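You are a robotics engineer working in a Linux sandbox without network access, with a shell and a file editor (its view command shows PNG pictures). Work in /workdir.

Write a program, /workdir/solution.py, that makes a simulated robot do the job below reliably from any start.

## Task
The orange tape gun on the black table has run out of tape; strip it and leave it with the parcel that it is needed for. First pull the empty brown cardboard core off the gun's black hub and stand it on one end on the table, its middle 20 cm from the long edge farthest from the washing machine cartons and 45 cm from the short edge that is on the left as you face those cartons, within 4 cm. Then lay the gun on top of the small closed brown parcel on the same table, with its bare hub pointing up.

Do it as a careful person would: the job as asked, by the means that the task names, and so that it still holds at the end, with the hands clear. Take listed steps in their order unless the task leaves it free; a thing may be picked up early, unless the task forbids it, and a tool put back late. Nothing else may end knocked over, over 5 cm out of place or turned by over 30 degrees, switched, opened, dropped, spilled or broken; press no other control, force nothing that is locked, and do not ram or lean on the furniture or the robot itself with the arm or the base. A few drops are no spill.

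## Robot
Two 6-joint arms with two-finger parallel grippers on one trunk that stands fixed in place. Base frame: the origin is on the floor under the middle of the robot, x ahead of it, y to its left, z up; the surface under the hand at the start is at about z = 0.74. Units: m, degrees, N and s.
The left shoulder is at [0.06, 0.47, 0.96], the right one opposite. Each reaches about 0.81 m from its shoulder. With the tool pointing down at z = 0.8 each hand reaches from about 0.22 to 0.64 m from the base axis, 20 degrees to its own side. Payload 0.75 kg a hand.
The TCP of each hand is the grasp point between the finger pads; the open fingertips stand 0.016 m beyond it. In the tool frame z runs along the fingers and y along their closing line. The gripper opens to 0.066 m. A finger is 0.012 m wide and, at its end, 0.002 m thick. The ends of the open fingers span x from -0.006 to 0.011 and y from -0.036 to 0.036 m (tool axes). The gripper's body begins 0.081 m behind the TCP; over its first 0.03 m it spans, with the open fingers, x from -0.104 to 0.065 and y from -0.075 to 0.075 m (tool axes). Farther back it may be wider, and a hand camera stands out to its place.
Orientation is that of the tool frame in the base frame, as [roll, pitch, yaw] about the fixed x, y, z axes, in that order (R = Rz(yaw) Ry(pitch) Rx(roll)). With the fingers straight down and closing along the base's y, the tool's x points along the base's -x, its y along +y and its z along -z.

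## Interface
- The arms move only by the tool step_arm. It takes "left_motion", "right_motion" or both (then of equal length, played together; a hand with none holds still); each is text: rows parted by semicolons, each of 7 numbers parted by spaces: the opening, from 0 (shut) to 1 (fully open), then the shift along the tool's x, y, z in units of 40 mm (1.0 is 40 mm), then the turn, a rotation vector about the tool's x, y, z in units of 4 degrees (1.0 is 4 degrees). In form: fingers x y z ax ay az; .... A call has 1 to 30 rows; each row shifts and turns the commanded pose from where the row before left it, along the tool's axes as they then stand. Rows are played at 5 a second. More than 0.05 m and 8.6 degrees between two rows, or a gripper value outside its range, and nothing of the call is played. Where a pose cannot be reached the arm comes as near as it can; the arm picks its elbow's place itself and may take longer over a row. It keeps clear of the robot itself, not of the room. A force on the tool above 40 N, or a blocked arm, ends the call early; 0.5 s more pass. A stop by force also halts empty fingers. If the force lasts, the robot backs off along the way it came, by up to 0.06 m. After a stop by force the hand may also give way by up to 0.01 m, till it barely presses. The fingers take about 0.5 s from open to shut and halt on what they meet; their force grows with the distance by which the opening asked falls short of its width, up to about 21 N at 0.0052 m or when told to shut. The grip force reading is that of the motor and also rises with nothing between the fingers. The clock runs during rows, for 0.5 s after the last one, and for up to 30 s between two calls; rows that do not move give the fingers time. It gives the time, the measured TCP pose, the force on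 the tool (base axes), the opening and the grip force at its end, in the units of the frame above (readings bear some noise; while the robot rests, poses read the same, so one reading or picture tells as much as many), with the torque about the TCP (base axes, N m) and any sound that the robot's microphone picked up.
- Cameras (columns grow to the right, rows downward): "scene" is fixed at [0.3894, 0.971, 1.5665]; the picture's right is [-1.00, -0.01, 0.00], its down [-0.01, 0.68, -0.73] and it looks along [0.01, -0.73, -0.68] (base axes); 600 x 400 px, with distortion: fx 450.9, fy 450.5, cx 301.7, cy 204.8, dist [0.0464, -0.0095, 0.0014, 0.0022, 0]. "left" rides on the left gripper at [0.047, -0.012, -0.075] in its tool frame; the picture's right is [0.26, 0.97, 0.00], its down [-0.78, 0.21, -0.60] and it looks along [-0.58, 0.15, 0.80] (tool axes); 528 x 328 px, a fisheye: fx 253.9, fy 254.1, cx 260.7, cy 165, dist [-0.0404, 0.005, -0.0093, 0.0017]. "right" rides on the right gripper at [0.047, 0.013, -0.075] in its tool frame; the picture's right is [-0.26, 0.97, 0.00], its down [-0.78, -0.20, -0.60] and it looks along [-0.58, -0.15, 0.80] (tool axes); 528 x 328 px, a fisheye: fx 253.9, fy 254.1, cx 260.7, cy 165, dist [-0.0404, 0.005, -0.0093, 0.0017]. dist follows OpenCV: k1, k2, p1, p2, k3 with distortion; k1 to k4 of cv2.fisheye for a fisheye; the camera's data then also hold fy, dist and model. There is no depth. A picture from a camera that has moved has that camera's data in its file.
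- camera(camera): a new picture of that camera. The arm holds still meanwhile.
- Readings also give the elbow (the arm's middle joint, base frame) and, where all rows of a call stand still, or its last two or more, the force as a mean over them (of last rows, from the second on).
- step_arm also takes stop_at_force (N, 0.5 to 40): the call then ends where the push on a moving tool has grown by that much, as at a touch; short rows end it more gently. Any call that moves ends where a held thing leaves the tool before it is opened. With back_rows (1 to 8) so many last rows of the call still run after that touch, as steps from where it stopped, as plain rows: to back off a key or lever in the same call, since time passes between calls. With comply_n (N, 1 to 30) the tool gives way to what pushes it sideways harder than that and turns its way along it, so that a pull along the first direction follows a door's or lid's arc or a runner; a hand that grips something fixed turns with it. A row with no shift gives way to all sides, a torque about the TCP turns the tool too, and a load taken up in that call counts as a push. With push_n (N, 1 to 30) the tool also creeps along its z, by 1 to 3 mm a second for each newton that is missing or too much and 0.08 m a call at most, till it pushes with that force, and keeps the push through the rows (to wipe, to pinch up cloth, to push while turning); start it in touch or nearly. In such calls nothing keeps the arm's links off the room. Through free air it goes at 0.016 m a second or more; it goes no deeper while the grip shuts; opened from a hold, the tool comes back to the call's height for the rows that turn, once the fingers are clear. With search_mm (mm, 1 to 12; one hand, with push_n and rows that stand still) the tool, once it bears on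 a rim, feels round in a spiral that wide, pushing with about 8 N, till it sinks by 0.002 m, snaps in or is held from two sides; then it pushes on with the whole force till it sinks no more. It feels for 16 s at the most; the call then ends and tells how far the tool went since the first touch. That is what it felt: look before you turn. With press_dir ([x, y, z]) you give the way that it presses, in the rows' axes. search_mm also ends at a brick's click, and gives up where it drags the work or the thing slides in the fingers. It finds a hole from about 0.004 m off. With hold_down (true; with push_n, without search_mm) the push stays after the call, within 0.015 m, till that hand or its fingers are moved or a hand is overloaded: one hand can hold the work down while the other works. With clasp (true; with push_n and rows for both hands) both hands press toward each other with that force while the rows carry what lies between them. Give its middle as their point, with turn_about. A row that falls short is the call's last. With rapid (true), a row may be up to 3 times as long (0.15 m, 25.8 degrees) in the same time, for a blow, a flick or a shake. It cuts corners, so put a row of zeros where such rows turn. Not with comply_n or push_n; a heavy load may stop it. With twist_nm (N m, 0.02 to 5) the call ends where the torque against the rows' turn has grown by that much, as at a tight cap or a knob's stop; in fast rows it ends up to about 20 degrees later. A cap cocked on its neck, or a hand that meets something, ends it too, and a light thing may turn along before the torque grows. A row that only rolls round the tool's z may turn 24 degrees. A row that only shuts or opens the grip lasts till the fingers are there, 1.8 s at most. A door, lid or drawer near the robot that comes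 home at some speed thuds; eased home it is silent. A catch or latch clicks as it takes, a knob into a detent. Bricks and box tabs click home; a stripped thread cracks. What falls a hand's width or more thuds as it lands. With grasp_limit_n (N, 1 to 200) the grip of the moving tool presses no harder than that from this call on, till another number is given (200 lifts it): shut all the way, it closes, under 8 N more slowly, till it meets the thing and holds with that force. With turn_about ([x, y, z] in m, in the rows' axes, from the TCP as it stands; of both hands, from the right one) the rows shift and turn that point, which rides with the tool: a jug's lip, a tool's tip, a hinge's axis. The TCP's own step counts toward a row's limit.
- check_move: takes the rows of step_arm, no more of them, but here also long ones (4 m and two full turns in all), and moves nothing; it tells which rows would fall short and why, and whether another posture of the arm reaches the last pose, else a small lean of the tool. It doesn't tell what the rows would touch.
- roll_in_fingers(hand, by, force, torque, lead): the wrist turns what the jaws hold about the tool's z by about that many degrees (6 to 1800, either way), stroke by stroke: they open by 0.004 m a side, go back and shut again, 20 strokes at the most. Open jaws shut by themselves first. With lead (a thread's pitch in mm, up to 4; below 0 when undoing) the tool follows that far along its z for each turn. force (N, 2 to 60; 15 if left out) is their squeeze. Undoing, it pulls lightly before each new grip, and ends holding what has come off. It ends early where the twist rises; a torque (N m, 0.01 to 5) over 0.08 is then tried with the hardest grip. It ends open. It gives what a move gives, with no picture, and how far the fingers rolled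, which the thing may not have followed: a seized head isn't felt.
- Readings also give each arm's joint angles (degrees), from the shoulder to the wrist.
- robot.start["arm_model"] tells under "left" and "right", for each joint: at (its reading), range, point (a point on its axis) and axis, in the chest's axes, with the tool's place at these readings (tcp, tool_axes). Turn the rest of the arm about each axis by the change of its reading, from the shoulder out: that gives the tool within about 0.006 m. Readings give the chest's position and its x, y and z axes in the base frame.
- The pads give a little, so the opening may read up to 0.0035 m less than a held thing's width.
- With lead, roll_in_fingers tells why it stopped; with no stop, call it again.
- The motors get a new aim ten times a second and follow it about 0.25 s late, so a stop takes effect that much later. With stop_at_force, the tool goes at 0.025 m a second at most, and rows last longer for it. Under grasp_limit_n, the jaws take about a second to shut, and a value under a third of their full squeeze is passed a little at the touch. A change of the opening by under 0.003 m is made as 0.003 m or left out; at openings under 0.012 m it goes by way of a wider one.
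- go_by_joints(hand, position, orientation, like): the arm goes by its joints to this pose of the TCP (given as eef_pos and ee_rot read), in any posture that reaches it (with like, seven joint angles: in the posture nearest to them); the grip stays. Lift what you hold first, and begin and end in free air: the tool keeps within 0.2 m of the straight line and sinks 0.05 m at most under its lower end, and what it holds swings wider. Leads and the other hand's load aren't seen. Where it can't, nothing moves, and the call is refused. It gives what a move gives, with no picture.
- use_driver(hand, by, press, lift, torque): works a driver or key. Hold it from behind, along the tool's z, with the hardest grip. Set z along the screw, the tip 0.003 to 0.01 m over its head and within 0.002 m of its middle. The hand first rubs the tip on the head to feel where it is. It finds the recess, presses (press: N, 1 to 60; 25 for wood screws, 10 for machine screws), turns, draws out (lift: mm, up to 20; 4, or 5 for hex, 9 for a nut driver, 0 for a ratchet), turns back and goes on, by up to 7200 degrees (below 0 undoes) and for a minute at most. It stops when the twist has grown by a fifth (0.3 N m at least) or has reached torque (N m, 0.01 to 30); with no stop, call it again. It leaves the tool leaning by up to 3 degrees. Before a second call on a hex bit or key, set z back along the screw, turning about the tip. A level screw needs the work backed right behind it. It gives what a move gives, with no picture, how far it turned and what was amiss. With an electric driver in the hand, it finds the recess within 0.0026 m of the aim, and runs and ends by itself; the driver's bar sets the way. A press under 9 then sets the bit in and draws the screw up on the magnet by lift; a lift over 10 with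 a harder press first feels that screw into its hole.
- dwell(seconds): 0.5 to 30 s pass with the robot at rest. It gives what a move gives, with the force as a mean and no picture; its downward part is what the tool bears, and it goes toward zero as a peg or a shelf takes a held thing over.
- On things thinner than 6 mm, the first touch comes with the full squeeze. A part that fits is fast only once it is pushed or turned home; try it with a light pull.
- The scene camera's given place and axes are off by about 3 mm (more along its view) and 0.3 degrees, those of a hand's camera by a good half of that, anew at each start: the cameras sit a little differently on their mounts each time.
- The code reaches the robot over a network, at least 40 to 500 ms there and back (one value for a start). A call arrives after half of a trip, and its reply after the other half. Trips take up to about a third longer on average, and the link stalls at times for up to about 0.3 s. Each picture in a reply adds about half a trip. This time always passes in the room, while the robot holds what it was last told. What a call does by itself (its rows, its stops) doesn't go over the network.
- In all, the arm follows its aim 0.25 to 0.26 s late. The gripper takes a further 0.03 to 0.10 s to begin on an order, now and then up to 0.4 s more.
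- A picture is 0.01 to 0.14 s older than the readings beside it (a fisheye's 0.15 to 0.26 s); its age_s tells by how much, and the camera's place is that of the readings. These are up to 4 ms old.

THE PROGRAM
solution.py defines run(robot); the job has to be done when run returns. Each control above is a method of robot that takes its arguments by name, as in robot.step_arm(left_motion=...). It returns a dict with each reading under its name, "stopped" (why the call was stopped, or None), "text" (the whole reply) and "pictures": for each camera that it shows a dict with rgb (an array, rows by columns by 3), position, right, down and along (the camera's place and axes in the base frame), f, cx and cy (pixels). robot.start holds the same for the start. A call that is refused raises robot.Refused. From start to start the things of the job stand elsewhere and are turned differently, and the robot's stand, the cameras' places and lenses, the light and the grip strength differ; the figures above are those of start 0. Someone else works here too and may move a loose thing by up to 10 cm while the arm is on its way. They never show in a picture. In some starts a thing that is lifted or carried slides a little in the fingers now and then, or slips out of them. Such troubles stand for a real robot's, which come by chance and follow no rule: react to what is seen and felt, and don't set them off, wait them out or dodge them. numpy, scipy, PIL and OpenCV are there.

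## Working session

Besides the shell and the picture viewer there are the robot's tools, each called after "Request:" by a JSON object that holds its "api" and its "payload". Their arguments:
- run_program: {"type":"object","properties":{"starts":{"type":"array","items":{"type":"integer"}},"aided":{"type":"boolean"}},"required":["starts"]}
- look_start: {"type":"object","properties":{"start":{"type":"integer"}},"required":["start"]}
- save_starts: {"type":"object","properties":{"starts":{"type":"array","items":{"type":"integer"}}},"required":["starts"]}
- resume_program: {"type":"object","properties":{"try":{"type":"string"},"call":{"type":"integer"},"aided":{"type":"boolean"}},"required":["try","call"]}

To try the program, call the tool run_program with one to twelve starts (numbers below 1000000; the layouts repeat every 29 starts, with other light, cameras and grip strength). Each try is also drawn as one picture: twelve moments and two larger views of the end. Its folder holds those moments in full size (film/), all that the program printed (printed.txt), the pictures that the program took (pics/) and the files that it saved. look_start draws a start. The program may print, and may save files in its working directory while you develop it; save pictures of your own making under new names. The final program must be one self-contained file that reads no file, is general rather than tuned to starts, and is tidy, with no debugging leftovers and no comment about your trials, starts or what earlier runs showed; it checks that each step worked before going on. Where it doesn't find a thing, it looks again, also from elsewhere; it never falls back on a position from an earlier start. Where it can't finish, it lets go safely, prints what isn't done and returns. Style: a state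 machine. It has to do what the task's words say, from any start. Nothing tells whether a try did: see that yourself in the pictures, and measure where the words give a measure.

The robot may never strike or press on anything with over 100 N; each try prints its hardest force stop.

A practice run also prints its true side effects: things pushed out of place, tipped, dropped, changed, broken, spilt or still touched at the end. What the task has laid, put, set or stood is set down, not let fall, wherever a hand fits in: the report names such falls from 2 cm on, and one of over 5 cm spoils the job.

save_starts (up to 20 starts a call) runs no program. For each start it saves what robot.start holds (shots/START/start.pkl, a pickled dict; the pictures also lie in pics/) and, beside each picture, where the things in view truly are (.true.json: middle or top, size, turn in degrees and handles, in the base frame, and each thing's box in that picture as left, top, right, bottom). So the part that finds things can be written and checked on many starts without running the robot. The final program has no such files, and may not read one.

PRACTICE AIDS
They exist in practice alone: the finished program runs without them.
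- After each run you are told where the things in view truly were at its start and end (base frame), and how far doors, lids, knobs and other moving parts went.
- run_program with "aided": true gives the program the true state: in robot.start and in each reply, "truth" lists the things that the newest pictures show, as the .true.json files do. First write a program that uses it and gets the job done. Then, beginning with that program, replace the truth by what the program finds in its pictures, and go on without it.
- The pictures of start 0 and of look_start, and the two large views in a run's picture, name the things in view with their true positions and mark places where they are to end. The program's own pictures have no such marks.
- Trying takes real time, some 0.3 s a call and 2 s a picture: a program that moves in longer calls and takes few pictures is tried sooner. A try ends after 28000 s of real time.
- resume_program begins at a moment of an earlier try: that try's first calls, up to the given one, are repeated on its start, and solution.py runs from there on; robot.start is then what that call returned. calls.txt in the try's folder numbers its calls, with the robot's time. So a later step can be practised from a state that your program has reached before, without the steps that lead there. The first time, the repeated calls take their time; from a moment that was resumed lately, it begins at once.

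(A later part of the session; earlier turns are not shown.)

```bash
cd /workdir; ls; ls src dev; wc -l src/*.py; cat dev/build.sh; cat src/a_head.py src/b_shapes.py
```

```text
dev
pics
runs
shots
solution.py
src
start0
dev:
Q.pkl
Q2.pkl
Q3.pkl
ba.py
build.sh
col.py
common.py
e1.py
e2.py
e3.py
e4.py
e5.py
e6.py
fcal.py
fing.py
fr.py
fr2.py
fr3.py
layouts.py
lib.py
m0.png
m1.png
m2.png
mont.py
orth.py
orth2.py
ov.py
ref.py
ref2.py
summ.py
t_core.py
t_hand.py
t_log.py
t_plan.py
t_scene.py
t_tab.py
t_table.py
tail.py
tilt.py
v.py
vis0.py
x0.py
xlib.py
z.png
zc.py
zoom.py
zoomg.py

src:
a_head.py
b_shapes.py
c_vision.py
d_arm.py
e_plan.py
f_job.py
  101 src/a_head.py
  146 src/b_shapes.py
  235 src/c_vision.py
  223 src/d_arm.py
  236 src/e_plan.py
  484 src/f_job.py
 1425 total
#!/bin/sh
cd /workdir
if [ "$1" = final ]; then cat src/[a-z]_*.py > solution.py; else cat src/[a-z]_*.py dev/tail.py > solution.py; fi
python3 -c "import solution" && echo built
"""Strip the empty core off a tape gun, stand it on the table and lay the gun on the parcel.

Lengths are in metres and angles in degrees; the drawings of the things are in millimetres.
"""
import contextlib
import itertools
import math
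from collections import namedtuple

import cv2
import numpy as np
from scipy.spatial.transform import Rotation

MM = 0.001
UP = np.array([0.0, 0.0, 1.0])
TABLE_Z = 0.74
TABLE_SIZE = (0.81, 1.20)
PARCEL_SIZE = (0.26, 0.20, 0.12)
CORE_RADIUS, CORE_HEIGHT, CORE_SEAT = 0.040, 0.072, 0.007
GOAL_FROM_NEAR_EDGE, GOAL_FROM_LEFT_EDGE = 0.20, 0.45


# ---------------------------------------------------------------- geometry

def turn(vector):
    """The rotation matrix of a rotation vector."""
    return Rotation.from_rotvec(vector, degrees=True).as_matrix()


def turn_vector(matrix):
    return Rotation.from_matrix(matrix).as_rotvec(degrees=True)


def unit(vector):
    return vector / np.linalg.norm(vector, axis=-1, keepdims=True)


def ramp(value, low, high):
    return np.clip((value - low) / (high - low), 0, 1)


class Pose:
    """A position p with axes R (as columns)."""

    def __init__(self, p, R=None):
        self.p = np.array(p, float)
        self.R = np.eye(3) if R is None else np.array(R, float)

    @staticmethod
    def level(x, y, z, yaw=0.0):
        return Pose([x, y, z], turn([0, 0, yaw]))

    def __mul__(self, other):
        return Pose(self.apply(other.p), self.R @ other.R)

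    def apply(self, points):
        return np.asarray(points) @ self.R.T + self.p

    def carry(self, balls):
        """Applies the pose to rows that begin with a point."""
        balls = np.array(balls, float)
        balls[:, :3] = self.apply(balls[:, :3])
        return balls

    def inverse(self):
        return Pose(-self.p @ self.R, self.R.T)

    def shifted(self, shift):
        return Pose(self.p + shift, self.R)

    def raised(self, height):
        return self.shifted(UP * height)

    def turned(self, matrix, about):
        return Pose(about + matrix @ (self.p - about), matrix @ self.R)

    def toward(self, other, share):
        swing = turn_vector(other.R @ self.R.T)
        return Pose(self.p + share * (other.p - self.p), turn(share * swing) @ self.R)

    def distance(self, other):
        return np.linalg.norm(other.p - self.p)

    def angle(self, other):
        return np.linalg.norm(turn_vector(other.R @ self.R.T))

    @property
    def yaw(self):
        return np.degrees(np.arctan2(self.R[1, 0] - self.R[0, 1], self.R[0, 0] + self.R[1, 1]))

    @property
    def tilt(self):
        return np.degrees(np.arccos(np.clip(self.R[2, 2], -1, 1)))

    @property
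    def righting(self):
        """The least turn that sets the z axis upright."""
        axis = np.cross(self.R[:, 2], UP)
        return turn(axis / (np.linalg.norm(axis) + 1e-12) * self.tilt)


# ---------------------------------------------------------------- what the things look like

def circle(radius, count=32):
    angle = np.arange(count) * 2 * np.pi / count
    return radius * np.c_[np.cos(angle), np.sin(angle)]


def rectangle(length, width):
    return np.array([[-1, -1], [1, -1], [1, 1], [-1, 1]]) * [length / 2, width / 2]


def outline(corners, z, step=4, bright_inside=True, closed=True, facing=0, either=False, width=100):
    """Edge samples of a level, anticlockwise polygon: point, normal to the bright side and flags.

    With facing 1 (or -1) a sample counts only if the camera is on its bright (or dark) side.
    With either, the light decides which side is the bright one. width is that of the bright side.
    """
    corners = np.array(corners, float)
    ends = np.roll(corners, -1, axis=0)
    rows = []
    for a, b in list(zip(corners, ends))[:None if closed else -1]:
        count = max(1, round(np.linalg.norm(b - a) / step))
        tx, ty = unit(b - a) * (1 if bright_inside else -1)
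        for share in (np.arange(count) + 0.5) / count:
            rows.append([*(a + share * (b - a)) * MM, z * MM, -ty, tx, 0, facing, either, width * MM])
    return np.array(rows)


def beside(corners, z, offset, step):
    """Points that run along a polygon, offset to its inside."""
    samples = outline(corners, z, step)
    return samples[:, :3] + samples[:, 3:6] * offset * MM


# edges: samples for the exact fit. probes: (colour cue, points, weight) for the rough search.
# posts: upright cylinders (x, y, radius, top) that fill the thing. yaws: its distinct turns.
# least_match: what a true sighting reaches. rest: its pose in a level frame on what bears it.
Shape = namedtuple("Shape", "name edges probes posts middle grid yaws least_match rest",
                   defaults=[Pose([0, 0, 0])])


def resting(shape, rest):
    """The shape of a thing that has tipped or fallen into another pose of rest."""
    probes = []
    for cue, points, weight in shape.probes:
        points = rest.apply(points)
        levels = np.round(points[:, 2], 2)
        probes += [(cue, points[levels == z], weight * np.mean(levels == z)) for z in np.unique(levels)]
    return shape._replace(probes=probes, rest=rest, yaws=ALL_ROUND)


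# The gun lies on its base plate; its origin is under the hub, and the handle runs toward x.
TOP_PLATE = [(19.7, -114.6), (22.7, -117.9), (36.2, -117.4), (70.3, -107.9), (75.2, -103.6),
             (76.7, -95.7), (74.4, -87.5), (68.6, -83.4), (34.0, -77.3), (19.3, -77.9),
             (16.2, -80.3)]
HANDLE = [(96.5, -30.0), (108.1, -27.0), (118.0, -16.4), (131.8, -15.2), (141.6, -8.4),
          (153.8, -7.3), (163.6, -0.8), (176.5, 1.0), (188.0, 7.3), (206.5, 8.8), (210.1, 15.0),
          (199.9, 43.5), (191.9, 45.6), (176.0, 36.4), (135.2, 23.8), (105.6, 7.6), (93.2, 4.3)]
INLAY = [(126.2, 8.6), (128.2, -6.1), (195.0, 16.9), (189.2, 33.1)]
WALL = [(82.9, -57.2), (95.4, -56.0), (88.9, 8.0), (77.4, 6.4)]
LABEL = [(60.9, -53.1), (77.8, -51.4), (74.8, -17.0), (58.1, -18.5)]
WALL_TOP, KNOB_TOP = 0.0734, 0.093

GUN_EDGES = np.vstack([
    outline(TOP_PLATE, 84), outline(HANDLE, 56, closed=False), outline(WALL, 73.4, either=True),
    outline(INLAY, 56.3, bright_inside=False), outline(LABEL, 3),
    outline([(88, 12.3), (45, 13.3)], 3, closed=False),
    outline([(0, -45), (14.4, -105)], 3, closed=False)])
GUN_PROBES = [
    ("orange", beside(TOP_PLATE, 84, 6, 15), 0.3), ("orange", beside(HANDLE, 56, 3, 15), 0.4),
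    ("orange", beside(WALL, 73, 5, 30), 0.15), ("orange", np.array([[0, 0, 0.088]]), 0.05),
    ("orange", beside(HANDLE[3:14], 45, -22, 25), -0.3),
    ("orange", np.c_[circle(0.028, 10), np.full(10, 0.07)], -0.15),
    ("red", np.array([[30, -55, 3], [50, -45, 3], [60, 0, 3], [50, -70, 3]]) * MM, 0.1)]
GUN_POSTS = np.array(
    [(0, 0, 13, 93), (64, -97, 14, 84), (35, -98, 21, 84), (97, -65, 4, 78), (89, -82, 6, 78),
     (112, -71, 6, 55), (0, -118, 14, 78)]
    + [(83.5 + 0.1 * s, 2 - s, 6, 73) for s in range(0, 56, 9)]
    + [(105 + 18 * s, -10 + 7.4 * s, 16, 56) for s in range(6)]) * MM


def rim_edges(z):
    return np.vstack([outline(circle(42.3), z, 10, width=4.6), outline(circle(37.7), z, 10, False, width=4.6)])


def rim_probes(z, weight):
    def ring(radius):
        return np.c_[circle(radius, 20), np.full(20, z)] * MM
    return [("ridge", ring(40), weight), ("ridge", ring(29), -0.5 * weight)]


def gun_shape(seat):
    """The gun with its core at this height on the hub, or bare if that is None."""
    if seat is None:
        edges, probes, hub = outline(circle(12, 12), 88.5, 10), [], [0, 0, 0.036, 0.070]
    else:
        top = seat + CORE_HEIGHT
        edges, probes, hub = rim_edges(top / MM), rim_probes(top / MM, 0.3), [0, 0, 0.043, top]
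        edges[:, :2] += [0.0005, 0.001]
    return Shape("gun", np.vstack([GUN_EDGES, edges]), GUN_PROBES + probes, np.vstack([GUN_POSTS, hub]),
                 GUN_MIDDLE, 0.004, ALL_ROUND, 0.55)


ALL_ROUND = np.arange(0, 360, 5.0)
GUN_MIDDLE = np.array([0.085, -0.035, 0.0])
# The gun nearly balances on the edge under its wall, and also rests tipped onto its handle.
WALL_NORMAL = unit(np.array([1.0, 0.1, 0.0]))
TIPPED = Pose([0, 0, 0]).turned(turn(np.cross(UP, WALL_NORMAL) * 17), [0.095, -0.037, 0])
BARE_GUN, LOADED_GUN = gun_shape(None), gun_shape(CORE_SEAT)
CORE = Shape("core", rim_edges(72),
             rim_probes(72, 1.0) + [("slate", np.c_[circle(0.02, 6), np.full(6, 0.005)], -0.5)],
             np.array([[0, 0, 0.043, 0.072]]), np.zeros(3), 0.002, [0.0], 0.7)
LYING_CORE = resting(CORE, Pose([-CORE_HEIGHT / 2, 0, 0.0423], turn([0, 90, 0])))
ROLL = Shape("roll", np.vstack([outline(circle(37.7), 72, 10, False), outline(circle(58), 72, 10)]),
             rim_probes(72, 0.5) + [("olive", np.c_[circle(0.051, 20), np.full(20, 0.072)], 0.7)],
             np.array([[0, 0, 0.060, 0.072]]), np.zeros(3), 0.003, [0.0], 0.7)

LID = rectangle(*np.array(PARCEL_SIZE[:2]) / MM)
PARCEL = Shape("parcel",
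               np.vstack([outline(LID, 120, 10), outline(LID, 0, 25, facing=-1),
                          outline([(-120, -24), (120, -24)], 120, 15, closed=False),
                          outline([(120, 24), (-120, 24)], 120, 15, closed=False)]),
               [("tan", beside(LID, 120, 12, 35), 0.6), ("tan", beside(LID, 120, 60, 60), 0.4),
                ("tan", beside(LID, 120, -14, 35), -0.6), ("warm", beside(LID, 0, 12, 60), 0.3),
                ("warm", beside(LID, 0, -16, 60), -0.3)],
               np.zeros((0, 4)), np.zeros(3), 0.007, np.arange(0, 180, 5.0), 0.5)

# The table's edge next to the robot is left out: the robot's stand often hides it.
BOARD = rectangle(*np.array(TABLE_SIZE) / MM)
BOARD_EDGE = outline(BOARD, 0, 35, closed=False)
TABLE = Shape("table",
              np.vstack([outline(BOARD, 0, 20, False, closed=False, facing=-1, either=True),
                         outline(BOARD, -18, 20, False, closed=False, facing=1, either=True)]),
              [("slate", BOARD_EDGE[:, :3] + 0.012 * BOARD_EDGE[:, 3:6], 2.0),
               ("slate", BOARD_EDGE[:, :3] - 0.012 * BOARD_EDGE[:, 3:6], -2.0),
               ("slate", beside(BOARD, 0, 80, 120), 0.5)],
              np.zeros((0, 4)), np.zeros(3), 0.006, np.arange(-30, 30.5, 1.0), 0.35)

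# The hull of a finger in the tool's axes, with y counted outward from its pad.
FINGER = np.array([[11, 0, 17], [-3, 0, 17], [11, 3, 17], [17, 38, -26], [-10, 38, -26],
                   [17, 45, -60], [16, 0, -60], [-15, 0, -60]]) * MM
# The outline of a fingertip as the hand's camera sees it, and where it may truly be instead.
FINGER_OUTLINE = np.array([[10, 18.5, -4], [8.8, 0.1, 16], [-1.2, 0, 16], [-4.5, 0, 0]]) * MM
MOUNT_ERRORS = np.array(list(itertools.product(range(-6, 7), range(-6, 7), range(-9, 10)))) * 0.75 * MM
```

```bash
cd /workdir; cat src/c_vision.py
```

```text
# ---------------------------------------------------------------- finding things in pictures

BLUR = 1.3  # in pixels: the edges of a thin line show at least this far from its middle
SHAKES = np.vstack([[0, 0, 0], np.c_[circle(0.009, 6), np.zeros(6)], np.outer([-0.008, 0.008], UP)])


class Sighting(namedtuple("Sighting", "shape pose match seen colour", defaults=[0.0])):
    """A thing's pose in a picture, and how well it fits.

    match is the share of its edges in view that lie on edges of the picture, seen that of all;
    colour is its score in the rough search.
    """

    @property
    def merit(self):
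        return self.match + self.seen + self.colour

    @property
    def level(self):
        """The frame that is level where the thing rests as its shape does."""
        return self.pose * self.shape.rest.inverse()

    @property
    def good(self):
        return self.match > self.shape.least_match and self.seen > 0.15 and self.level.tilt < 10


def best_of(sightings):
    return max(sightings, key=lambda sighting: sighting.merit)


class Picture:
    """A camera picture with its geometry and its colour cues."""

    def __init__(self, data):
        self.data = data
        axes = np.column_stack([data["right"], data["down"], data["along"]])
        self.camera = Pose(data["position"], Rotation.from_matrix(axes).as_matrix())
        self.fisheye = data.get("model") == "fisheye"
        rgb = np.asarray(data["rgb"], np.float32)
        self.light = cv2.GaussianBlur(np.sqrt(rgb @ np.float32([0.7, 0.3, 0]) / 255), (0, 0), 0.7)
        self.usable = np.zeros(self.light.shape, np.float32)
        self.usable[3:-3, 3:-3] = 1
        red, green, blue = np.moveaxis(cv2.GaussianBlur(rgb, (0, 0), 0.7) + 8, 2, 0)
        redness, yellowness = np.log(red / green), np.log(green / blue)
        warm = ramp(redness + yellowness, 0.05, 0.2)
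        reddish = ramp(redness - 0.6 * yellowness, 0.04, 0.16)
        width = 15 if self.fisheye else 5
        ridge = cv2.morphologyEx(self.light, cv2.MORPH_TOPHAT, np.ones((width, width), np.uint8))
        self.cues = {
            "warm": warm,
            "red": reddish,
            "orange": reddish * ramp(red, 60, 120),
            "tan": np.maximum(warm, 0.5) * (1 - reddish) * ramp(red, 60, 110),
            "olive": warm * ramp(redness, 0.12, 0.04) * ramp(green, 40, 70),
            "ridge": ramp(ridge, 0.02, 0.14) * (1 - reddish),
            "slate": ramp(-yellowness, -0.05, 0.22)}

    def project(self, points):
        x, y, z = np.moveaxis((points - self.camera.p) @ self.camera.R, -1, 0)
        k = self.data["dist"]
        if self.fisheye:
            r = np.hypot(x, y) + 1e-12
            theta = np.minimum(np.arctan2(r, z), 1.5)
            t = theta ** 2
            scale = theta * (1 + t * (k[0] + t * (k[1] + t * (k[2] + t * k[3])))) / r
            u, v = x * scale, y * scale
        else:
            a, b = (np.clip(c / np.maximum(z, 1e-3), -1.3, 1.3) for c in (x, y))
            t = a * a + b * b
            scale = 1 + t * (k[0] + t * (k[1] + t * k[4]))
            u = a * scale + 2 * k[2] * a * b + k[3] * (t + 2 * a * a)
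            v = b * scale + 2 * k[3] * a * b + k[2] * (t + 2 * b * b)
        return np.stack([self.data["f"] * u + self.data["cx"],
                         self.data["fy"] * v + self.data["cy"]], axis=-1)

    @staticmethod
    def sample(image, pixels):
        grid = np.atleast_2d(pixels[..., 0]), np.atleast_2d(pixels[..., 1])
        values = cv2.remap(image, *(g.astype(np.float32) for g in grid), cv2.INTER_LINEAR,
                           borderMode=cv2.BORDER_REPLICATE)
        return values.reshape(pixels.shape[:-1])

    def mask_fingers(self, tool, opening):
        """Marks as unusable what the camera's own fingers and its lens rim cover."""
        shares = np.linspace(0, 1, 12)[:, None]
        mask = np.zeros(self.usable.shape, np.uint8)
        for side in (1, -1):
            hull = tool.apply((FINGER + [0, opening / 2, 0]) * [1, side, 1])
            for a, b in itertools.combinations(hull, 2):
                line = self.project(a + shares * (b - a)).astype(np.int32)
                cv2.polylines(mask, [line], False, 1, 3)
        contours, _ = cv2.findContours(mask, cv2.RETR_EXTERNAL, cv2.CHAIN_APPROX_NONE)
        cv2.drawContours(mask, contours, -1, 1, -1)
        rows, columns = np.indices(mask.shape)
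        mask[np.hypot(columns - self.data["cx"], rows - self.data["cy"]) > self.data["f"]] = 1
        self.usable[mask > 0] = 0

    def finger_contrast(self, tool, opening):
        """For each of MOUNT_ERRORS, how well the fingertips' outline then fits the picture."""
        shares = np.linspace(0.1, 0.9, 8)[:, None]
        contrast = 0
        for side in (1, -1):
            corners = tool.apply((FINGER_OUTLINE + [0, opening / 2, 0]) * [1, side, 1])
            for a, b in zip(corners, corners[1:]):
                along = unit(self.project(b) - self.project(a))
                outward = 1.2 * side * np.array([-along[1], along[0]])
                pixels = self.project(a + shares * (b - a) + (MOUNT_ERRORS @ tool.R.T)[:, None])
                step = self.sample(self.light, pixels + outward) - self.sample(self.light, pixels - outward)
                contrast += np.tanh(step / 0.12).mean(axis=1) / 6
        return contrast

    def mask_balls(self, balls):
        """Marks as unusable what the given balls (x, y, z, radius) cover."""
        for ball in balls:
            middle = self.project(ball[:3])
            radius = np.linalg.norm(self.project(ball[:3] + self.camera.R[:, 0] * ball[3]) - middle)
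            cv2.circle(self.usable, tuple(int(c) for c in middle), int(radius), 0, -1)

    def mask_polygon(self, corners):
        """Marks as unusable what a polygon with the given corners covers."""
        points = np.vstack([np.linspace(a, b, 8) for a, b in zip(corners, np.roll(corners, -1, axis=0))])
        cv2.fillPoly(self.usable, [self.project(points).astype(np.int32)], 0)

    def search(self, shape, near, reach, yaws, keep):
        """The best level poses of a shape by colour, with its middle within reach of near."""
        step = shape.grid
        probes = [(cue, points - shape.middle, weight) for cue, points, weight in shape.probes]
        pad = int(max(np.hypot(*points[:, :2].T).max() for _, points, _ in probes) / step) + 2
        nx, ny = (np.broadcast_to(reach, 2) / step).astype(int)
        xs, ys = (near[i] + step * np.arange(-n - pad, n + pad + 1) for i, n in enumerate((nx, ny)))
        maps = []
        for cue, points, weight in probes:
            plane = np.stack(np.meshgrid(xs, ys, [near[2] + points[0, 2]], indexing="ij"), -1)
            image = self.cues[cue] if shape is TABLE else self.cues[cue] * self.usable
            values = self.sample(np.float32(image), self.project(plane[:, :, 0]))
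            maps.append(cv2.GaussianBlur(values, (0, 0), 0.7) * np.float32(weight / len(points)))
        scores = np.zeros((len(yaws), 2 * nx + 1, 2 * ny + 1), np.float32)
        for score, yaw in zip(scores, yaws):
            spin = turn([0, 0, yaw])[:2, :2]
            for values, (_, points, _) in zip(maps, probes):
                for i, j in np.rint(points[:, :2] @ spin.T / step).astype(int) + pad:
                    score += values[i:i + 2 * nx + 1, j:j + 2 * ny + 1]
        found = []
        for _ in range(keep):
            k, i, j = np.unravel_index(scores.argmax(), scores.shape)
            middle = Pose.level(xs[i + pad], ys[j + pad], near[2], yaws[k])
            found.append((middle * Pose(-shape.middle) * shape.rest, scores[k, i, j]))
            scores[max(k - 1, 0):k + 2, max(i - 2, 0):i + 3, max(j - 2, 0):j + 3] = -9
        return found

    def in_view(self, shape, pose):
        """Which edge samples of a shape the camera can see."""
        points, normals, facing = shape.edges[:, :3], shape.edges[:, 3:6], shape.edges[:, 6]
        rays = pose.inverse().apply(self.camera.p) - points
        visible = (facing * np.sum(rays * normals, axis=1) >= 0) & (rays[:, 2] > 0.005)
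        for x, y, radius, top in shape.posts:
            run = rays[:, :2] * ((top - points[:, 2]) / np.maximum(rays[:, 2], 0.005))[:, None]
            to_post = [x, y] - points[:, :2]
            share = np.clip(np.sum(run * to_post, axis=1) / (np.sum(run * run, axis=1) + 1e-12), 0, 1)
            gap = np.linalg.norm(to_post - share[:, None] * run, axis=1)
            visible &= (top < points[:, 2] + 0.003) | (gap > radius)
        return visible & (self.sample(self.usable, self.project(pose.apply(points))) > 0.99)

    def find_edges(self, points, normals, tangents, reach, either_way):
        """For each sample: the picture's normal, the offset along it to an edge, and a weight."""
        pixels = self.project(points)
        along = unit(self.project(points + 1e-4 * tangents) - pixels + 1e-12)
        across = np.c_[-along[:, 1], along[:, 0]]
        across *= np.sign(np.sum((self.project(points + 1e-4 * normals) - pixels) * across, 1))[:, None]
        offsets = np.arange(-np.ceil(reach) - 1, np.ceil(reach) + 1.1, 0.5)
        lines = pixels[:, None] + offsets[:, None] * across[:, None]
        profile = sum(self.sample(self.light, lines + k * along[:, None]) for k in (-1, 0, 1)) / 3
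        slope = profile[:, 2:] - profile[:, :-2]
        slope = np.where(either_way[:, None], np.abs(slope), slope)
        before, peak, after, offsets = slope[:, :-2], slope[:, 1:-1], slope[:, 2:], offsets[2:-2]
        merit = np.minimum(peak, 0.08) * np.exp(-(offsets / reach) ** 2)
        merit *= (peak >= before) & (peak >= after) & (self.sample(self.usable, lines[:, 2:-2]) > 0.9)
        best = np.arange(len(points)), merit.argmax(axis=1)
        bend = np.minimum(before[best] - 2 * peak[best] + after[best], -1e-6)
        offset = offsets[best[1]] + np.clip(0.25 * (before[best] - after[best]) / bend, -0.25, 0.25)
        return across, offset, ramp(peak[best], 0.01, 0.04) * (merit[best] > 0)

    def fit(self, shape, pose, reach, height_error, tilt_error):
        """Moves a pose till the shape's edges, sought within reach, lie on those of the picture."""
        first = pose
        pivot = shape.middle + UP * shape.edges[:, 2].mean()
        prior = 1 / np.array([0.03, 0.03, height_error, *np.radians([tilt_error, tilt_error, 20])]) ** 2
        widest = reach * self.data["f"] / np.linalg.norm(pose.apply(pivot) - self.camera.p)
        for pixels in np.geomspace(max(widest, 2.0), 1.5, 9):
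            edges = shape.edges[self.in_view(shape, pose)]
            if len(edges) < 12:
                return Sighting(shape, pose, 0.0, 0.0)
            points, normals = pose.apply(edges[:, :3]), edges[:, 3:6] @ pose.R.T
            tangents = np.cross(normals, pose.R[:, 2])
            across, offset, weight = self.find_edges(points, normals, tangents, pixels, edges[:, 7] > 0)
            pull = np.stack([np.sum((self.project(points + 1e-4 * axis) - self.project(points)) * across, 1)
                             for axis in np.eye(3)], axis=1) / 1e-4
            offset += np.maximum(BLUR - np.sum(pull * normals, axis=1) * edges[:, 8] / 2, 0)
            middle = pose.apply(pivot)
            jacobian = np.c_[pull, np.cross(points - middle, pull)]
            so_far = np.r_[middle - first.apply(pivot), np.radians(turn_vector(pose.R @ first.R.T))]
            change = np.zeros(6)
            for _ in range(3):
                trust = 0.25 * weight / (1 + ((offset - jacobian @ change) / (0.35 * pixels)) ** 2)
                normal = jacobian.T @ (jacobian * trust[:, None]) + np.diag(prior)
                change = np.linalg.solve(normal, jacobian.T @ (trust * offset) - prior * so_far)
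            pose = pose.turned(turn(np.degrees(change[3:])), middle).shifted(change[:3])
        hits = np.sum(weight * ramp(np.abs(offset - jacobian @ change), 1.5, 0.7))
        return Sighting(shape, pose, hits / len(edges), hits / len(shape.edges))

    def refine(self, shape, pose, tilt_error=4.0):
        """A rough fit and a fine one; a hand's camera may be off in height and tilt."""
        errors = (0.012, tilt_error) if self.fisheye else (1e-4, 0.01)
        rough = self.fit(shape, pose, max(2 * shape.grid, 0.01 if self.fisheye else 0.008), *errors)
        return self.fit(shape, rough.pose, max(shape.grid, 0.004 * self.fisheye), *errors)

    def track(self, shape, pose, tilt_error):
        """The best sighting of a thing from a pose that is nearly right, and from around it."""
        return best_of(self.refine(shape, pose.shifted(shake), tilt_error) for shake in SHAKES)

    def locate(self, shape, near, reach, yaws=None):
        """The best sighting of a thing that rests at the height of near, within reach of it."""
        candidates = self.search(shape, near, reach, shape.yaws if yaws is None else yaws, keep=6)
        best = best_of(self.refine(shape, pose)._replace(colour=score) for pose, score in candidates)
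        if self.fisheye and best.match < 0.8:
            pose, score = candidates[0]
            best = best_of([best, self.track(shape, pose, 4.0)._replace(colour=score)])
        return best

    def grounded(self, sighting, height):
        """The level frame of a sighting, set upright and slid along the view to the given height."""
        level = sighting.level.turned(sighting.level.righting, self.camera.p)
        ray = level.p - self.camera.p
        return level.shifted(ray * (height - level.p[2]) / ray[2])
```

```bash
cd /workdir; cat src/d_arm.py
```

```text
# ---------------------------------------------------------------- the arms

UPPER_ARM, FOREARM, HAND, ELBOW_BEND = 0.3059, 0.300, 0.1998, 11.31
FULL_OPENING = 0.066
FINGERTIP = np.array([0.0045, 0.0, 0.016])
# The joint angles to keep within. They leave out the stretched elbow and the straight wrist.
JOINT_RANGE = np.array([[-150, -90, 33, -130, 8, -160], [150, 67, 170, 130, 121, 160]])
JOINT_MARGIN = np.array([8, 4, 9, 12, 6, 15])
# A joint comes to rest short of its command by its lag, counted from a sagging middle.
REST_MIDDLE = np.array([0.0, 1.16, 0.42, 0.0, 0.0, 0.0])
LAG = np.array([0.18, 1.06, 0.50, 0.22, 0.27, 0.23])
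# Where the left hand looks over the table; at the first of them it is out of the way.
LOOKOUTS = [(0.22, 0.22), (0.24, 0.02), (0.34, 0.10), (0.44, 0.28), (0.30, 0.42)]

# Balls (x, y, z, radius) that fill the hand; for a finger, y counts outward from its pad.
FINGER_BALLS = np.array([(4, 3, 9, 6), (2, 8, -5, 11), (11, 13, -25, 14), (-11, 13, -25, 14),
                         (0, 20, -52, 22)]) * MM
BODY_BALLS = np.array([(0, -48, -85, 28), (0, 0, -85, 30), (0, 48, -85, 28), (48, 0, -88, 22),
                       (-45, 0, -112, 20), (-80, 0, -108, 30), (0, 0, -130, 35), (0, 0, -165, 35),
                       (0, 0, -200, 38)]) * MM


def hand_balls(tool, opening):
    finger = FINGER_BALLS + [0, opening / 2, 0, 0]
    return tool.carry(np.vstack([finger, finger * [1, -1, 1, 1], BODY_BALLS]))


def fingertips_at(point, down, closing):
    """The tool pose that has the fingertips at point, with the given z and y axes."""
    axes = np.column_stack([np.cross(closing, down), closing, down])
    return Pose(point - axes @ FINGERTIP, axes)


def link_axes(heading, pitch):
    """A turn about z, then one about the turned y."""
    (ch, sh), (cp, sp) = ((math.cos(a), math.sin(a)) for a in map(math.radians, (heading, pitch)))
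    return np.array([[ch * cp, -sh, ch * sp], [sh * cp, ch, sh * sp], [-sp, 0, cp]])


def angle_of(y, x):
    return math.degrees(math.atan2(y, x))


def joint_strain(joints):
    """Near 0 for an easy posture, and 1 or more for one that is out of reach."""
    slack = np.minimum(joints - JOINT_RANGE[0], JOINT_RANGE[1] - joints)
    return np.exp(-slack / JOINT_MARGIN).sum()


def binds(joints, step):
    """Whether the friction of shoulder and elbow adds up to nearly the force that stops a move."""
    return step[1] * step[2] < 0 and joints[2] < (70 if step[2] > 0 else 50)


class Setback(Exception):
    """A step has not gone as planned."""


class Arm:
    """One arm: its kinematics, and moves that make up for the play in its joints."""

    def __init__(self, robot, side, readings):
        self.robot, self.side, self.readings = robot, side, readings
        outward = 1 if side == "left" else -1
        self.shoulder = np.array([0.06, 0.47 * outward, 0.96])
        self.lookouts = [Pose([x, y * outward, 1.02], np.diag([-1, 1, -1])) for x, y in LOOKOUTS]
        self.parked = self.lookouts[0]
        self.lean = np.eye(3)  # turns the tool's axes as read into its axes as seen
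        self.heading = np.zeros(6)  # the way that each joint has last moved
        self.opening = FULL_OPENING
        self.mount_votes = -np.sum((MOUNT_ERRORS / 0.025) ** 2, axis=1)
        self.picture(robot.start)

    @property
    def tool(self):
        axes = Rotation.from_euler("xyz", self.readings[self.side + "_ee_rot"], degrees=True)
        return Pose(self.readings[self.side + "_eef_pos"], self.lean @ axes.as_matrix())

    @property
    def width(self):
        return self.readings[self.side + "_width"]

    def picture(self, reply=None):
        """A picture of the hand's camera, whose place is set right by where it shows the fingers."""
        picture = Picture((reply or self.robot.camera(camera=self.side))["pictures"][self.side])
        tool = self.tool
        picture.camera = picture.camera.turned(self.lean, tool.p)
        if self.width > 0.9 * FULL_OPENING:
            self.mount_votes += picture.finger_contrast(tool, self.width)
        picture.camera = picture.camera.shifted(-tool.R @ MOUNT_ERRORS[self.mount_votes.argmax()])
        picture.mask_fingers(tool, self.width)
        return picture

    def joints(self, tool):
        """The joint angles for a tool pose, with the elbow up and the wrist bent down."""
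        axes = self.lean.T @ tool.R
        x, y, z = tool.p - HAND * axes[:, 2] - self.shoulder
        span = math.hypot(x, y, z)
        heading, slope = angle_of(y, x), angle_of(math.hypot(x, y), z)
        upper, lower = (math.degrees(math.acos(min((a * a + span * span - b * b) / (2 * a * span), 1)))
                        for a, b in ((UPPER_ARM, FOREARM), (FOREARM, UPPER_ARM)))
        wrist = link_axes(heading, slope + lower).T @ axes
        return np.array([heading, slope - upper - ELBOW_BEND, upper + lower + ELBOW_BEND,
                         angle_of(wrist[1, 2], wrist[0, 2]),
                         angle_of(math.hypot(wrist[0, 2], wrist[1, 2]), wrist[2, 2]),
                         angle_of(wrist[2, 1], -wrist[2, 0])])

    def links(self, joints):
        """The elbow, the wrist and the tool's pose at the given joint angles."""
        forearm = link_axes(joints[0], joints[1] + joints[2])
        elbow = self.shoulder + UPPER_ARM * link_axes(joints[0], joints[1] + ELBOW_BEND)[:, 2]
        wrist = elbow + FOREARM * forearm[:, 2]
        axes = forearm @ link_axes(joints[3], joints[4]) @ link_axes(joints[5], 0)
        return elbow, wrist, Pose(wrist + HAND * axes[:, 2], self.lean @ axes)

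    def strain(self, tool):
        return joint_strain(self.joints(tool))

    def balls(self, joints=None):
        """Balls that fill the hand and the forearm."""
        elbow, wrist, tool = self.links(self.joints(self.tool) if joints is None else joints)
        forearm = np.c_[np.linspace(elbow, wrist, 6)[:-1], np.full(5, 0.04)]
        return np.vstack([hand_balls(tool, self.width), forearm])

    def play(self, rows, **options):
        for first in range(0, len(rows), 30):
            text = ";".join(" ".join(f"{value:.4f}" for value in [self.opening / FULL_OPENING, *row])
                            for row in rows[first:first + 30])
            self.readings.update(self.robot.step_arm(**{self.side + "_motion": text}, **options))
            if self.readings["stopped"]:
                raise Setback(self.readings["stopped"])

    def stairs(self, path):
        """Where shoulder and elbow would bind, lets the one that lifts the hand move first."""
        eased = [self.joints(self.tool)]
        for joints in path:
            if binds(joints, joints - eased[-1]):
                lifted = np.r_[joints[0], np.minimum(eased[-1], joints)[1:3], joints[3:]]
                _, wrist, tool = self.links(joints)
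                eased += [self.joints(tool.shifted(self.links(lifted)[1] - wrist))] * 2 + [joints]
            eased.append(joints)
        return eased[1:]

    def follow(self, path):
        """Moves through joint angles, leading each joint by what it lags in its direction."""
        anchor = self.joints(self.tool)
        command = self.links(anchor - REST_MIDDLE + self.heading * LAG)[2]
        rows = []
        for joints in path:
            step = np.where(np.abs(joints - anchor) > 0.08, joints - anchor, 0)
            anchor = anchor + step
            self.heading = np.where(step, np.sign(step), self.heading)
            if binds(joints, self.heading) and step[1:3].any():
                self.heading[1:3] = np.sign(step[1:3])
            start, end = command, self.links(joints - REST_MIDDLE + self.heading * LAG)[2]
            count = int(max(start.distance(end) / 0.045, start.angle(end) / 8, abs(step[2]) / 2.5)) + 1
            for share in np.arange(1, count + 1) / count:
                target = start.toward(end, share)
                axes = self.lean.T @ command.R
                rows.append(np.r_[(target.p - command.p) @ axes / 0.04,
                                  turn_vector(command.R.T @ target.R) / 4])
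                command = target
        self.play(rows)

    def line(self, *targets, pace=0.02):
        """Joint angles that take the tool on straight lines through the targets, pace at a time."""
        path, start = [], self.tool
        for end in targets:
            count = max(2, int(max(start.distance(end) / pace, start.angle(end) / 5)) + 1)
            path += [self.joints(start.toward(end, share)) for share in np.arange(1, count + 1) / count]
            start = end
        return path

    def arc(self, *targets):
        """Joint angles that take the tool through the targets with all joints turning evenly."""
        path, tool = [], self.tool
        for target in targets:
            start, end = self.joints(tool), self.joints(target)
            count = int(max(tool.distance(target) / 0.03, np.abs(end - start).max() / 7)) + 1
            path += list(np.linspace(start, end, count + 1)[1:])
            tool = target
        return path

    def move(self, *targets, pace=0.02):
        self.follow(self.stairs(self.line(*targets, pace=pace)))

    def settle(self, target, within=0.002):
        """Moves through free air to the target and makes up for what is left."""
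        for _ in range(3):
            self.move(target, pace=0.012)
            if self.tool.distance(target) < within:
                return

    def lower(self, target, up=UP):
        """Comes down to the target, or to what is in the way, without pressing hard."""
        self.move(target, pace=0.005)
        for _ in range(3):
            height = (self.tool.p - target.p) @ up
            step = min(height, 0.004)
            if step < 0.001:
                return
            self.move(target.shifted((height - step) * up))
            if height - (self.tool.p - target.p) @ up < 0.3 * step:
                return

    def sink(self):
        """Goes straight down till something bears what the hand holds."""
        for _ in range(30):
            height = self.tool.p[2]
            self.move(self.tool.raised(-0.008))
            if height - self.tool.p[2] < 0.003:
                return

    def set_opening(self, opening):
        self.opening = opening
        self.play([np.zeros(6)] * 2)

    def press_down(self, force):
        """Presses straight down, and keeps the push till this hand moves again."""
        down = (-UP @ self.tool.R).tolist()
        self.play([np.zeros(6)] * 15, push_n=force, press_dir=down, hold_down=True)
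```

```bash
cd /workdir; cat src/e_plan.py
```

```text
# ---------------------------------------------------------------- grips and where they fit

WALL_OPENING, RIM_OPENING = 0.034, 0.015
GUN_SEAT = np.array([0.065, -0.035, 0.0])  # the point of the gun that goes on the parcel's middle
GUN_TRAIL = 0.115  # a gun that is drawn by its hub follows like a trailer of this length
HOVER, CARRY_HEIGHT, LAY_HEIGHT, PULL_HEIGHT = 0.075, 0.022, 0.035, 0.107
GUN_BALLS = LOADED_GUN.posts[:, [0, 1, 2, 2]]
CORE_BALLS = np.c_[circle(0.034, 12), np.full((12, 2), 0.009)]
OTHER_END = Pose([0, 0, CORE_HEIGHT], turn([0, 180, 0]))


def wall_grip(lean, sign):
    """Across the wall between hub and handle, leaning along it; in the gun's frame."""
    along = -0.034 + 0.016 * ramp(lean, 0, 60)
    return fingertips_at(np.array([0.0835 - 0.1 * along, along, 0.059]),
                         turn(WALL_NORMAL * lean) @ -UP, -sign * WALL_NORMAL)


def rim_grip(bearing, sign, lean=0):
    """Across the core's wall from above, leaning along the rim; in the core's frame."""
    outward = turn([0, 0, bearing])[:, 0]
    return fingertips_at(outward * CORE_RADIUS + UP * (CORE_HEIGHT - 0.009),
                         turn(outward * sign * lean) @ -UP, sign * outward)


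def pin_grip(bearing, lean, facing):
    """Shut fingers on the gun's top plate, leaning toward a bearing; in the gun's frame."""
    axes = turn(turn([0, 0, bearing])[:, 1] * lean) @ turn([0, 0, facing]) @ np.diag([1, -1, -1])
    return fingertips_at(np.array([0.031, -0.092, 0.088]), axes[:, 2], axes[:, 1])


def least(options):
    """The option of the least risk; each option is a tuple that begins with its risk."""
    return min(options, key=lambda option: option[0])


def closeness(gap):
    """Near 0 for a wide gap, and 1 or more for one that is too narrow."""
    return math.exp(min((0.004 - gap) / 0.011, 50))


def ball_gap(some, others):
    distances = np.linalg.norm(some[:, None, :3] - others[:, :3], axis=2)
    return (distances - some[:, 3:] - others[:, 3]).min()


def box_gap(balls, box, size):
    """The gap between balls and a box that stands on the given pose."""
    beyond = np.abs((balls[:, :3] - box.p) @ box.R - UP * size[2] / 2) - np.divide(size, 2)
    outside = np.linalg.norm(np.maximum(beyond, 0), axis=1)
    inside = np.minimum(beyond[:, :2].max(axis=1), 0) * (beyond[:, 2] < 0)
    return (outside + inside - balls[:, 3]).min()


def post_gap(balls, posts, pose):
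    """The gap between balls and the posts of a thing at the given pose."""
    points = (balls[:, :3] - pose.p) @ pose.R
    aside = np.hypot(points[:, :1] - posts[:, 0], points[:, 1:2] - posts[:, 1]) - posts[:, 2]
    above = points[:, 2:] - posts[:, 3]
    distances = np.where(above > 0, np.hypot(np.maximum(aside, 0), above), aside)
    return (distances - balls[:, 3:]).min()


class Layout:
    """Where the things are, and how the hands can best go about each step among them.

    Each choice comes with a risk, from near 0 when there is room to 1 or more when it is tight.
    """

    SHIFT_GRIPS = [wall_grip(lean, 1) for lean in (0, 10, 20, 30)]
    LIFT_GRIPS = [wall_grip(-lean, -1) for lean in (0, 15, 25, 35, 45, 52)]
    PULL_GRIPS = [rim_grip(bearing, sign) for bearing in (45, 90, 135, 180) for sign in (1, -1)]
    RIM_GRIPS = [rim_grip(bearing, 1, lean) for bearing in range(0, 360, 30) for lean in (0, -20, -35)]
    SIDE_GRIPS = [rim_grip(bearing, sign, lean) for bearing in (75, 105, 255, 285) for sign in (1, -1)
                  for lean in (-55, -45, 45, 55)]
    PIN_GRIPS = [pin_grip(bearing, lean, facing) for bearing in (-90, -135) for lean in (20, 35)
                 for facing in (180, 225, 270)]

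    def __init__(self, left, right):
        self.left, self.right = left, right
        self.table = self.parcel = self.roll = self.gun = None
        self.seat = CORE_SEAT  # the core's height on the hub, or None once it is off
        self.core = None  # the core's pose while it is on the table
        self.core_stood = self.gun_laid = False
        self.crowding = np.array([[closeness(min(
            ball_gap(hand_balls(pin, 0), hand_balls(grip.raised(CORE_SEAT + rise), RIM_OPENING))
            for rise in (0, 0.04, 0.08, 0.12))) for grip in self.PULL_GRIPS] for pin in self.PIN_GRIPS])

    @property
    def goal(self):
        return self.table * Pose([GOAL_FROM_NEAR_EDGE - TABLE_SIZE[0] / 2,
                                  TABLE_SIZE[1] / 2 - GOAL_FROM_LEFT_EDGE, 0])

    @property
    def lid(self):
        return self.parcel.raised(PARCEL_SIZE[2])

    def inset(self, point):
        """How far a point lies within the edges of the parcel's top, seen from above."""
        return (np.divide(PARCEL_SIZE[:2], 2) - np.abs(self.lid.inverse().apply(point)[:2])).min()

    @property
    def gun_on_parcel(self):
        return self.gun.p[2] > self.lid.p[2] - 0.04

    def gap(self, balls, gun=None, core=None):
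        """The gap from balls to the parcel, the roll, the robot's stand, and a gun or core if given."""
        front = max(0.18, self.table.p[0] - TABLE_SIZE[0] / 2)
        gaps = [box_gap(balls, self.parcel, PARCEL_SIZE),
                box_gap(balls, Pose([0, 0, TABLE_Z]), (2 * front, 1.3, 0.095))]
        for shape, pose in ((ROLL, self.roll), (BARE_GUN, gun), (CORE, core)):
            if pose:
                gaps.append(post_gap(balls, shape.posts, pose))
        return min(gaps)

    def risk(self, arm, tool, opening, rise, **others):
        """Of a hand's being at a pose, and of its coming down there from rise above it."""
        strain = max(arm.strain(tool), arm.strain(tool.raised(rise)))
        if strain > 10:
            return strain
        balls = hand_balls(tool, opening)
        over_table = (balls[:, 2] - balls[:, 3]).min() - self.table.p[2]
        return strain + closeness(min(over_table, self.gap(balls, **others)))

    def plan_rim_grip(self, arm, core, gun=None):
        """The risk, the core's pose with the end to take as its top, and the grip on that rim."""
        ends, grips = ([core], self.RIM_GRIPS) if core.tilt < 45 else ([core, core * OTHER_END], self.SIDE_GRIPS)
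        return least((max(self.risk(arm, end * grip.raised(back), RIM_OPENING, 0.04, gun=gun)
                          for back in (0, HOVER)) + 0.005 * (180 - grip.tilt), end, grip)
                     for end in ends for grip in grips)

    def plan_pull(self, gun):
        """The risk, the right hand's pin on the gun and the left hand's grip on the core."""
        core = gun.raised(self.seat)
        grips = np.array([self.risk(self.left, core * grip, RIM_OPENING, PULL_HEIGHT - self.seat)
                          for grip in self.PULL_GRIPS])
        pins = np.array([self.risk(self.right, gun * pin, 0, HOVER) for pin in self.PIN_GRIPS])
        risks = pins[:, None] + grips + self.crowding
        i, j = np.unravel_index(risks.argmin(), risks.shape)
        return risks[i, j], self.PIN_GRIPS[i], self.PULL_GRIPS[j]

    def plan_core_place(self, gun):
        """The risk and the place for the core: on its goal, or beside it if that is tight."""
        offsets = [np.zeros(2), *circle(0.01, 8), *circle(0.02, 12), *circle(0.028, 12)]
        places = (self.goal.shifted([*offset, 0]) for offset in offsets)
        return least((closeness(self.gap(place.carry(CORE_BALLS), gun=gun))
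                      + (place.distance(self.goal) / 0.033) ** 2, place) for place in places)

    def plan_stand(self, arm, place, grip):
        """The risk and the tool's pose for standing the core on its place, held by grip."""
        tools = (place * Pose.level(0, 0, 0, yaw) * grip for yaw in range(0, 360, 20))
        return least((self.risk(arm, tool, WALL_OPENING, HOVER, gun=self.gun)
                      + arm.tool.angle(tool) / 2000, tool) for tool in tools)

    def plan_take_core(self):
        """The risk, the arm, the core's pose and the grip for taking the core from the table."""
        _, place = self.plan_core_place(self.gun)
        options = []
        for arm in (self.left, self.right):
            risk, core, grip = self.plan_rim_grip(arm, self.core, self.gun)
            options.append((risk + self.plan_stand(arm, place, grip)[0], arm, core, grip))
        return least(options)

    def plan_lay(self, grip):
        """The risk and the gun's pose on the parcel, for the left hand with the given grip."""
        away = unit((self.lid.p - self.left.shoulder) * [1, 1, 0])
        options = []
        for short, swing in itertools.product(np.arange(0, 0.1, 0.015), (-30, -15, 0, 15, 30)):
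            middle = self.lid.p - short * away
            gun = Pose.level(*middle, angle_of(away[1], away[0]) + 84 + swing) * Pose(-GUN_SEAT)
            strain = max(self.left.strain((gun * grip).raised(rise)) for rise in (0, LAY_HEIGHT))
            options.append((strain + math.exp((0.03 - self.inset(middle)) / 0.018) + 2 * short, gun))
        return least(options)

    def lay_risks(self):
        return [self.plan_lay(grip)[0] for grip in self.LIFT_GRIPS]

    def plan_lift(self, gun, core, lay_risks):
        """The risk and the left hand's grip for lifting the gun onto the parcel."""
        rise = max(self.lid.p[2] + LAY_HEIGHT - gun.p[2], HOVER)
        return least((self.risk(self.left, gun * grip, WALL_OPENING, rise, core=core) + lay_risk, grip)
                     for grip, lay_risk in zip(self.LIFT_GRIPS, lay_risks))

    def plan_shift(self, spot):
        """The risk, the right hand's grip and the gun's way for moving the gun to a spot."""
        corner = Pose([spot.p[0], self.gun.p[1], spot.p[2]], spot.R)
        ways = []
        for way in ([spot], [corner, spot]):
            poses = [a.toward(b, share) for a, b in zip([self.gun] + way, way) for share in (0.2, 0.4, 0.6, 0.8)]
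            gap = min(self.gap(pose.carry(GUN_BALLS), core=self.core) for pose in poses)
            ways.append((closeness(gap) + 0.02 * len(way), way))
        way_risk, way = least(ways)
        risk, grip = least((sum(self.risk(self.right, pose * grip, WALL_OPENING, HOVER, core=self.core)
                                for pose in [self.gun] + way), grip) for grip in self.SHIFT_GRIPS)
        return risk + way_risk, grip, way

    def shift_grip_risk(self, gun):
        return min(self.risk(self.right, gun * grip, WALL_OPENING, HOVER) for grip in self.SHIFT_GRIPS)

    def plan_draw(self, grip):
        """The risk and the shift for drawing the gun by its core till the right hand reaches its wall."""
        options = []
        for length, bearing in itertools.product(np.arange(0.05, 0.22, 0.02), range(120, 241, 10)):
            step, gun, gap = turn([0, 0, bearing])[:, 0] * length / 5, self.gun, np.inf
            for _ in range(5):
                swing = np.cross(step, gun.R @ unit(GUN_SEAT))[2] / GUN_TRAIL
                gun = Pose(gun.p + step, turn(UP * math.degrees(swing)) @ gun.R)
                gap = min(gap, self.gap(gun.carry(GUN_BALLS)))
            hand = self.risk(self.right, Pose(gun.p, self.gun.R).raised(self.seat) * grip, RIM_OPENING, HOVER)
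            options.append((closeness(gap - 0.01) + hand + self.shift_grip_risk(gun) + 0.5 * length, 5 * step))
        return least(options)

    def spot_risk(self, spot, lay_risks, limit=np.inf):
        """The risk of the steps that are left, with the gun on a spot; reckoned only up to limit."""
        risk, core = (0, self.core) if self.core_stood else self.plan_core_place(spot)
        if self.seat is not None and risk < limit:
            risk += self.plan_pull(spot)[0]
        return risk + (self.plan_lift(spot, core, lay_risks)[0] if risk < limit else 0)

    def plan_spot(self):
        """The risk, the grip and the way for moving the gun to the best spot for what is left."""
        lay_risks = self.lay_risks()
        best = (np.inf, None, None)
        for x, y, yaw in itertools.product(np.arange(0.25, 0.48, 0.02), np.arange(-0.14, 0.17, 0.02),
                                           range(-60, 61, 15)):
            spot = Pose.level(x, y, self.table.p[2], yaw)
            risk = closeness(self.gap(spot.carry(GUN_BALLS), core=self.core or self.goal) - 0.005)
            risk += 0.2 * spot.distance(self.gun) + spot.angle(self.gun) / 2000
            if risk < min(best[0], 2):
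                risk += self.spot_risk(spot, lay_risks, min(best[0], 3) - risk)
            if risk < min(best[0], 3):
                shift_risk, grip, way = self.plan_shift(spot)
                best = least([best, (risk + shift_risk, grip, way)])
        return best
```

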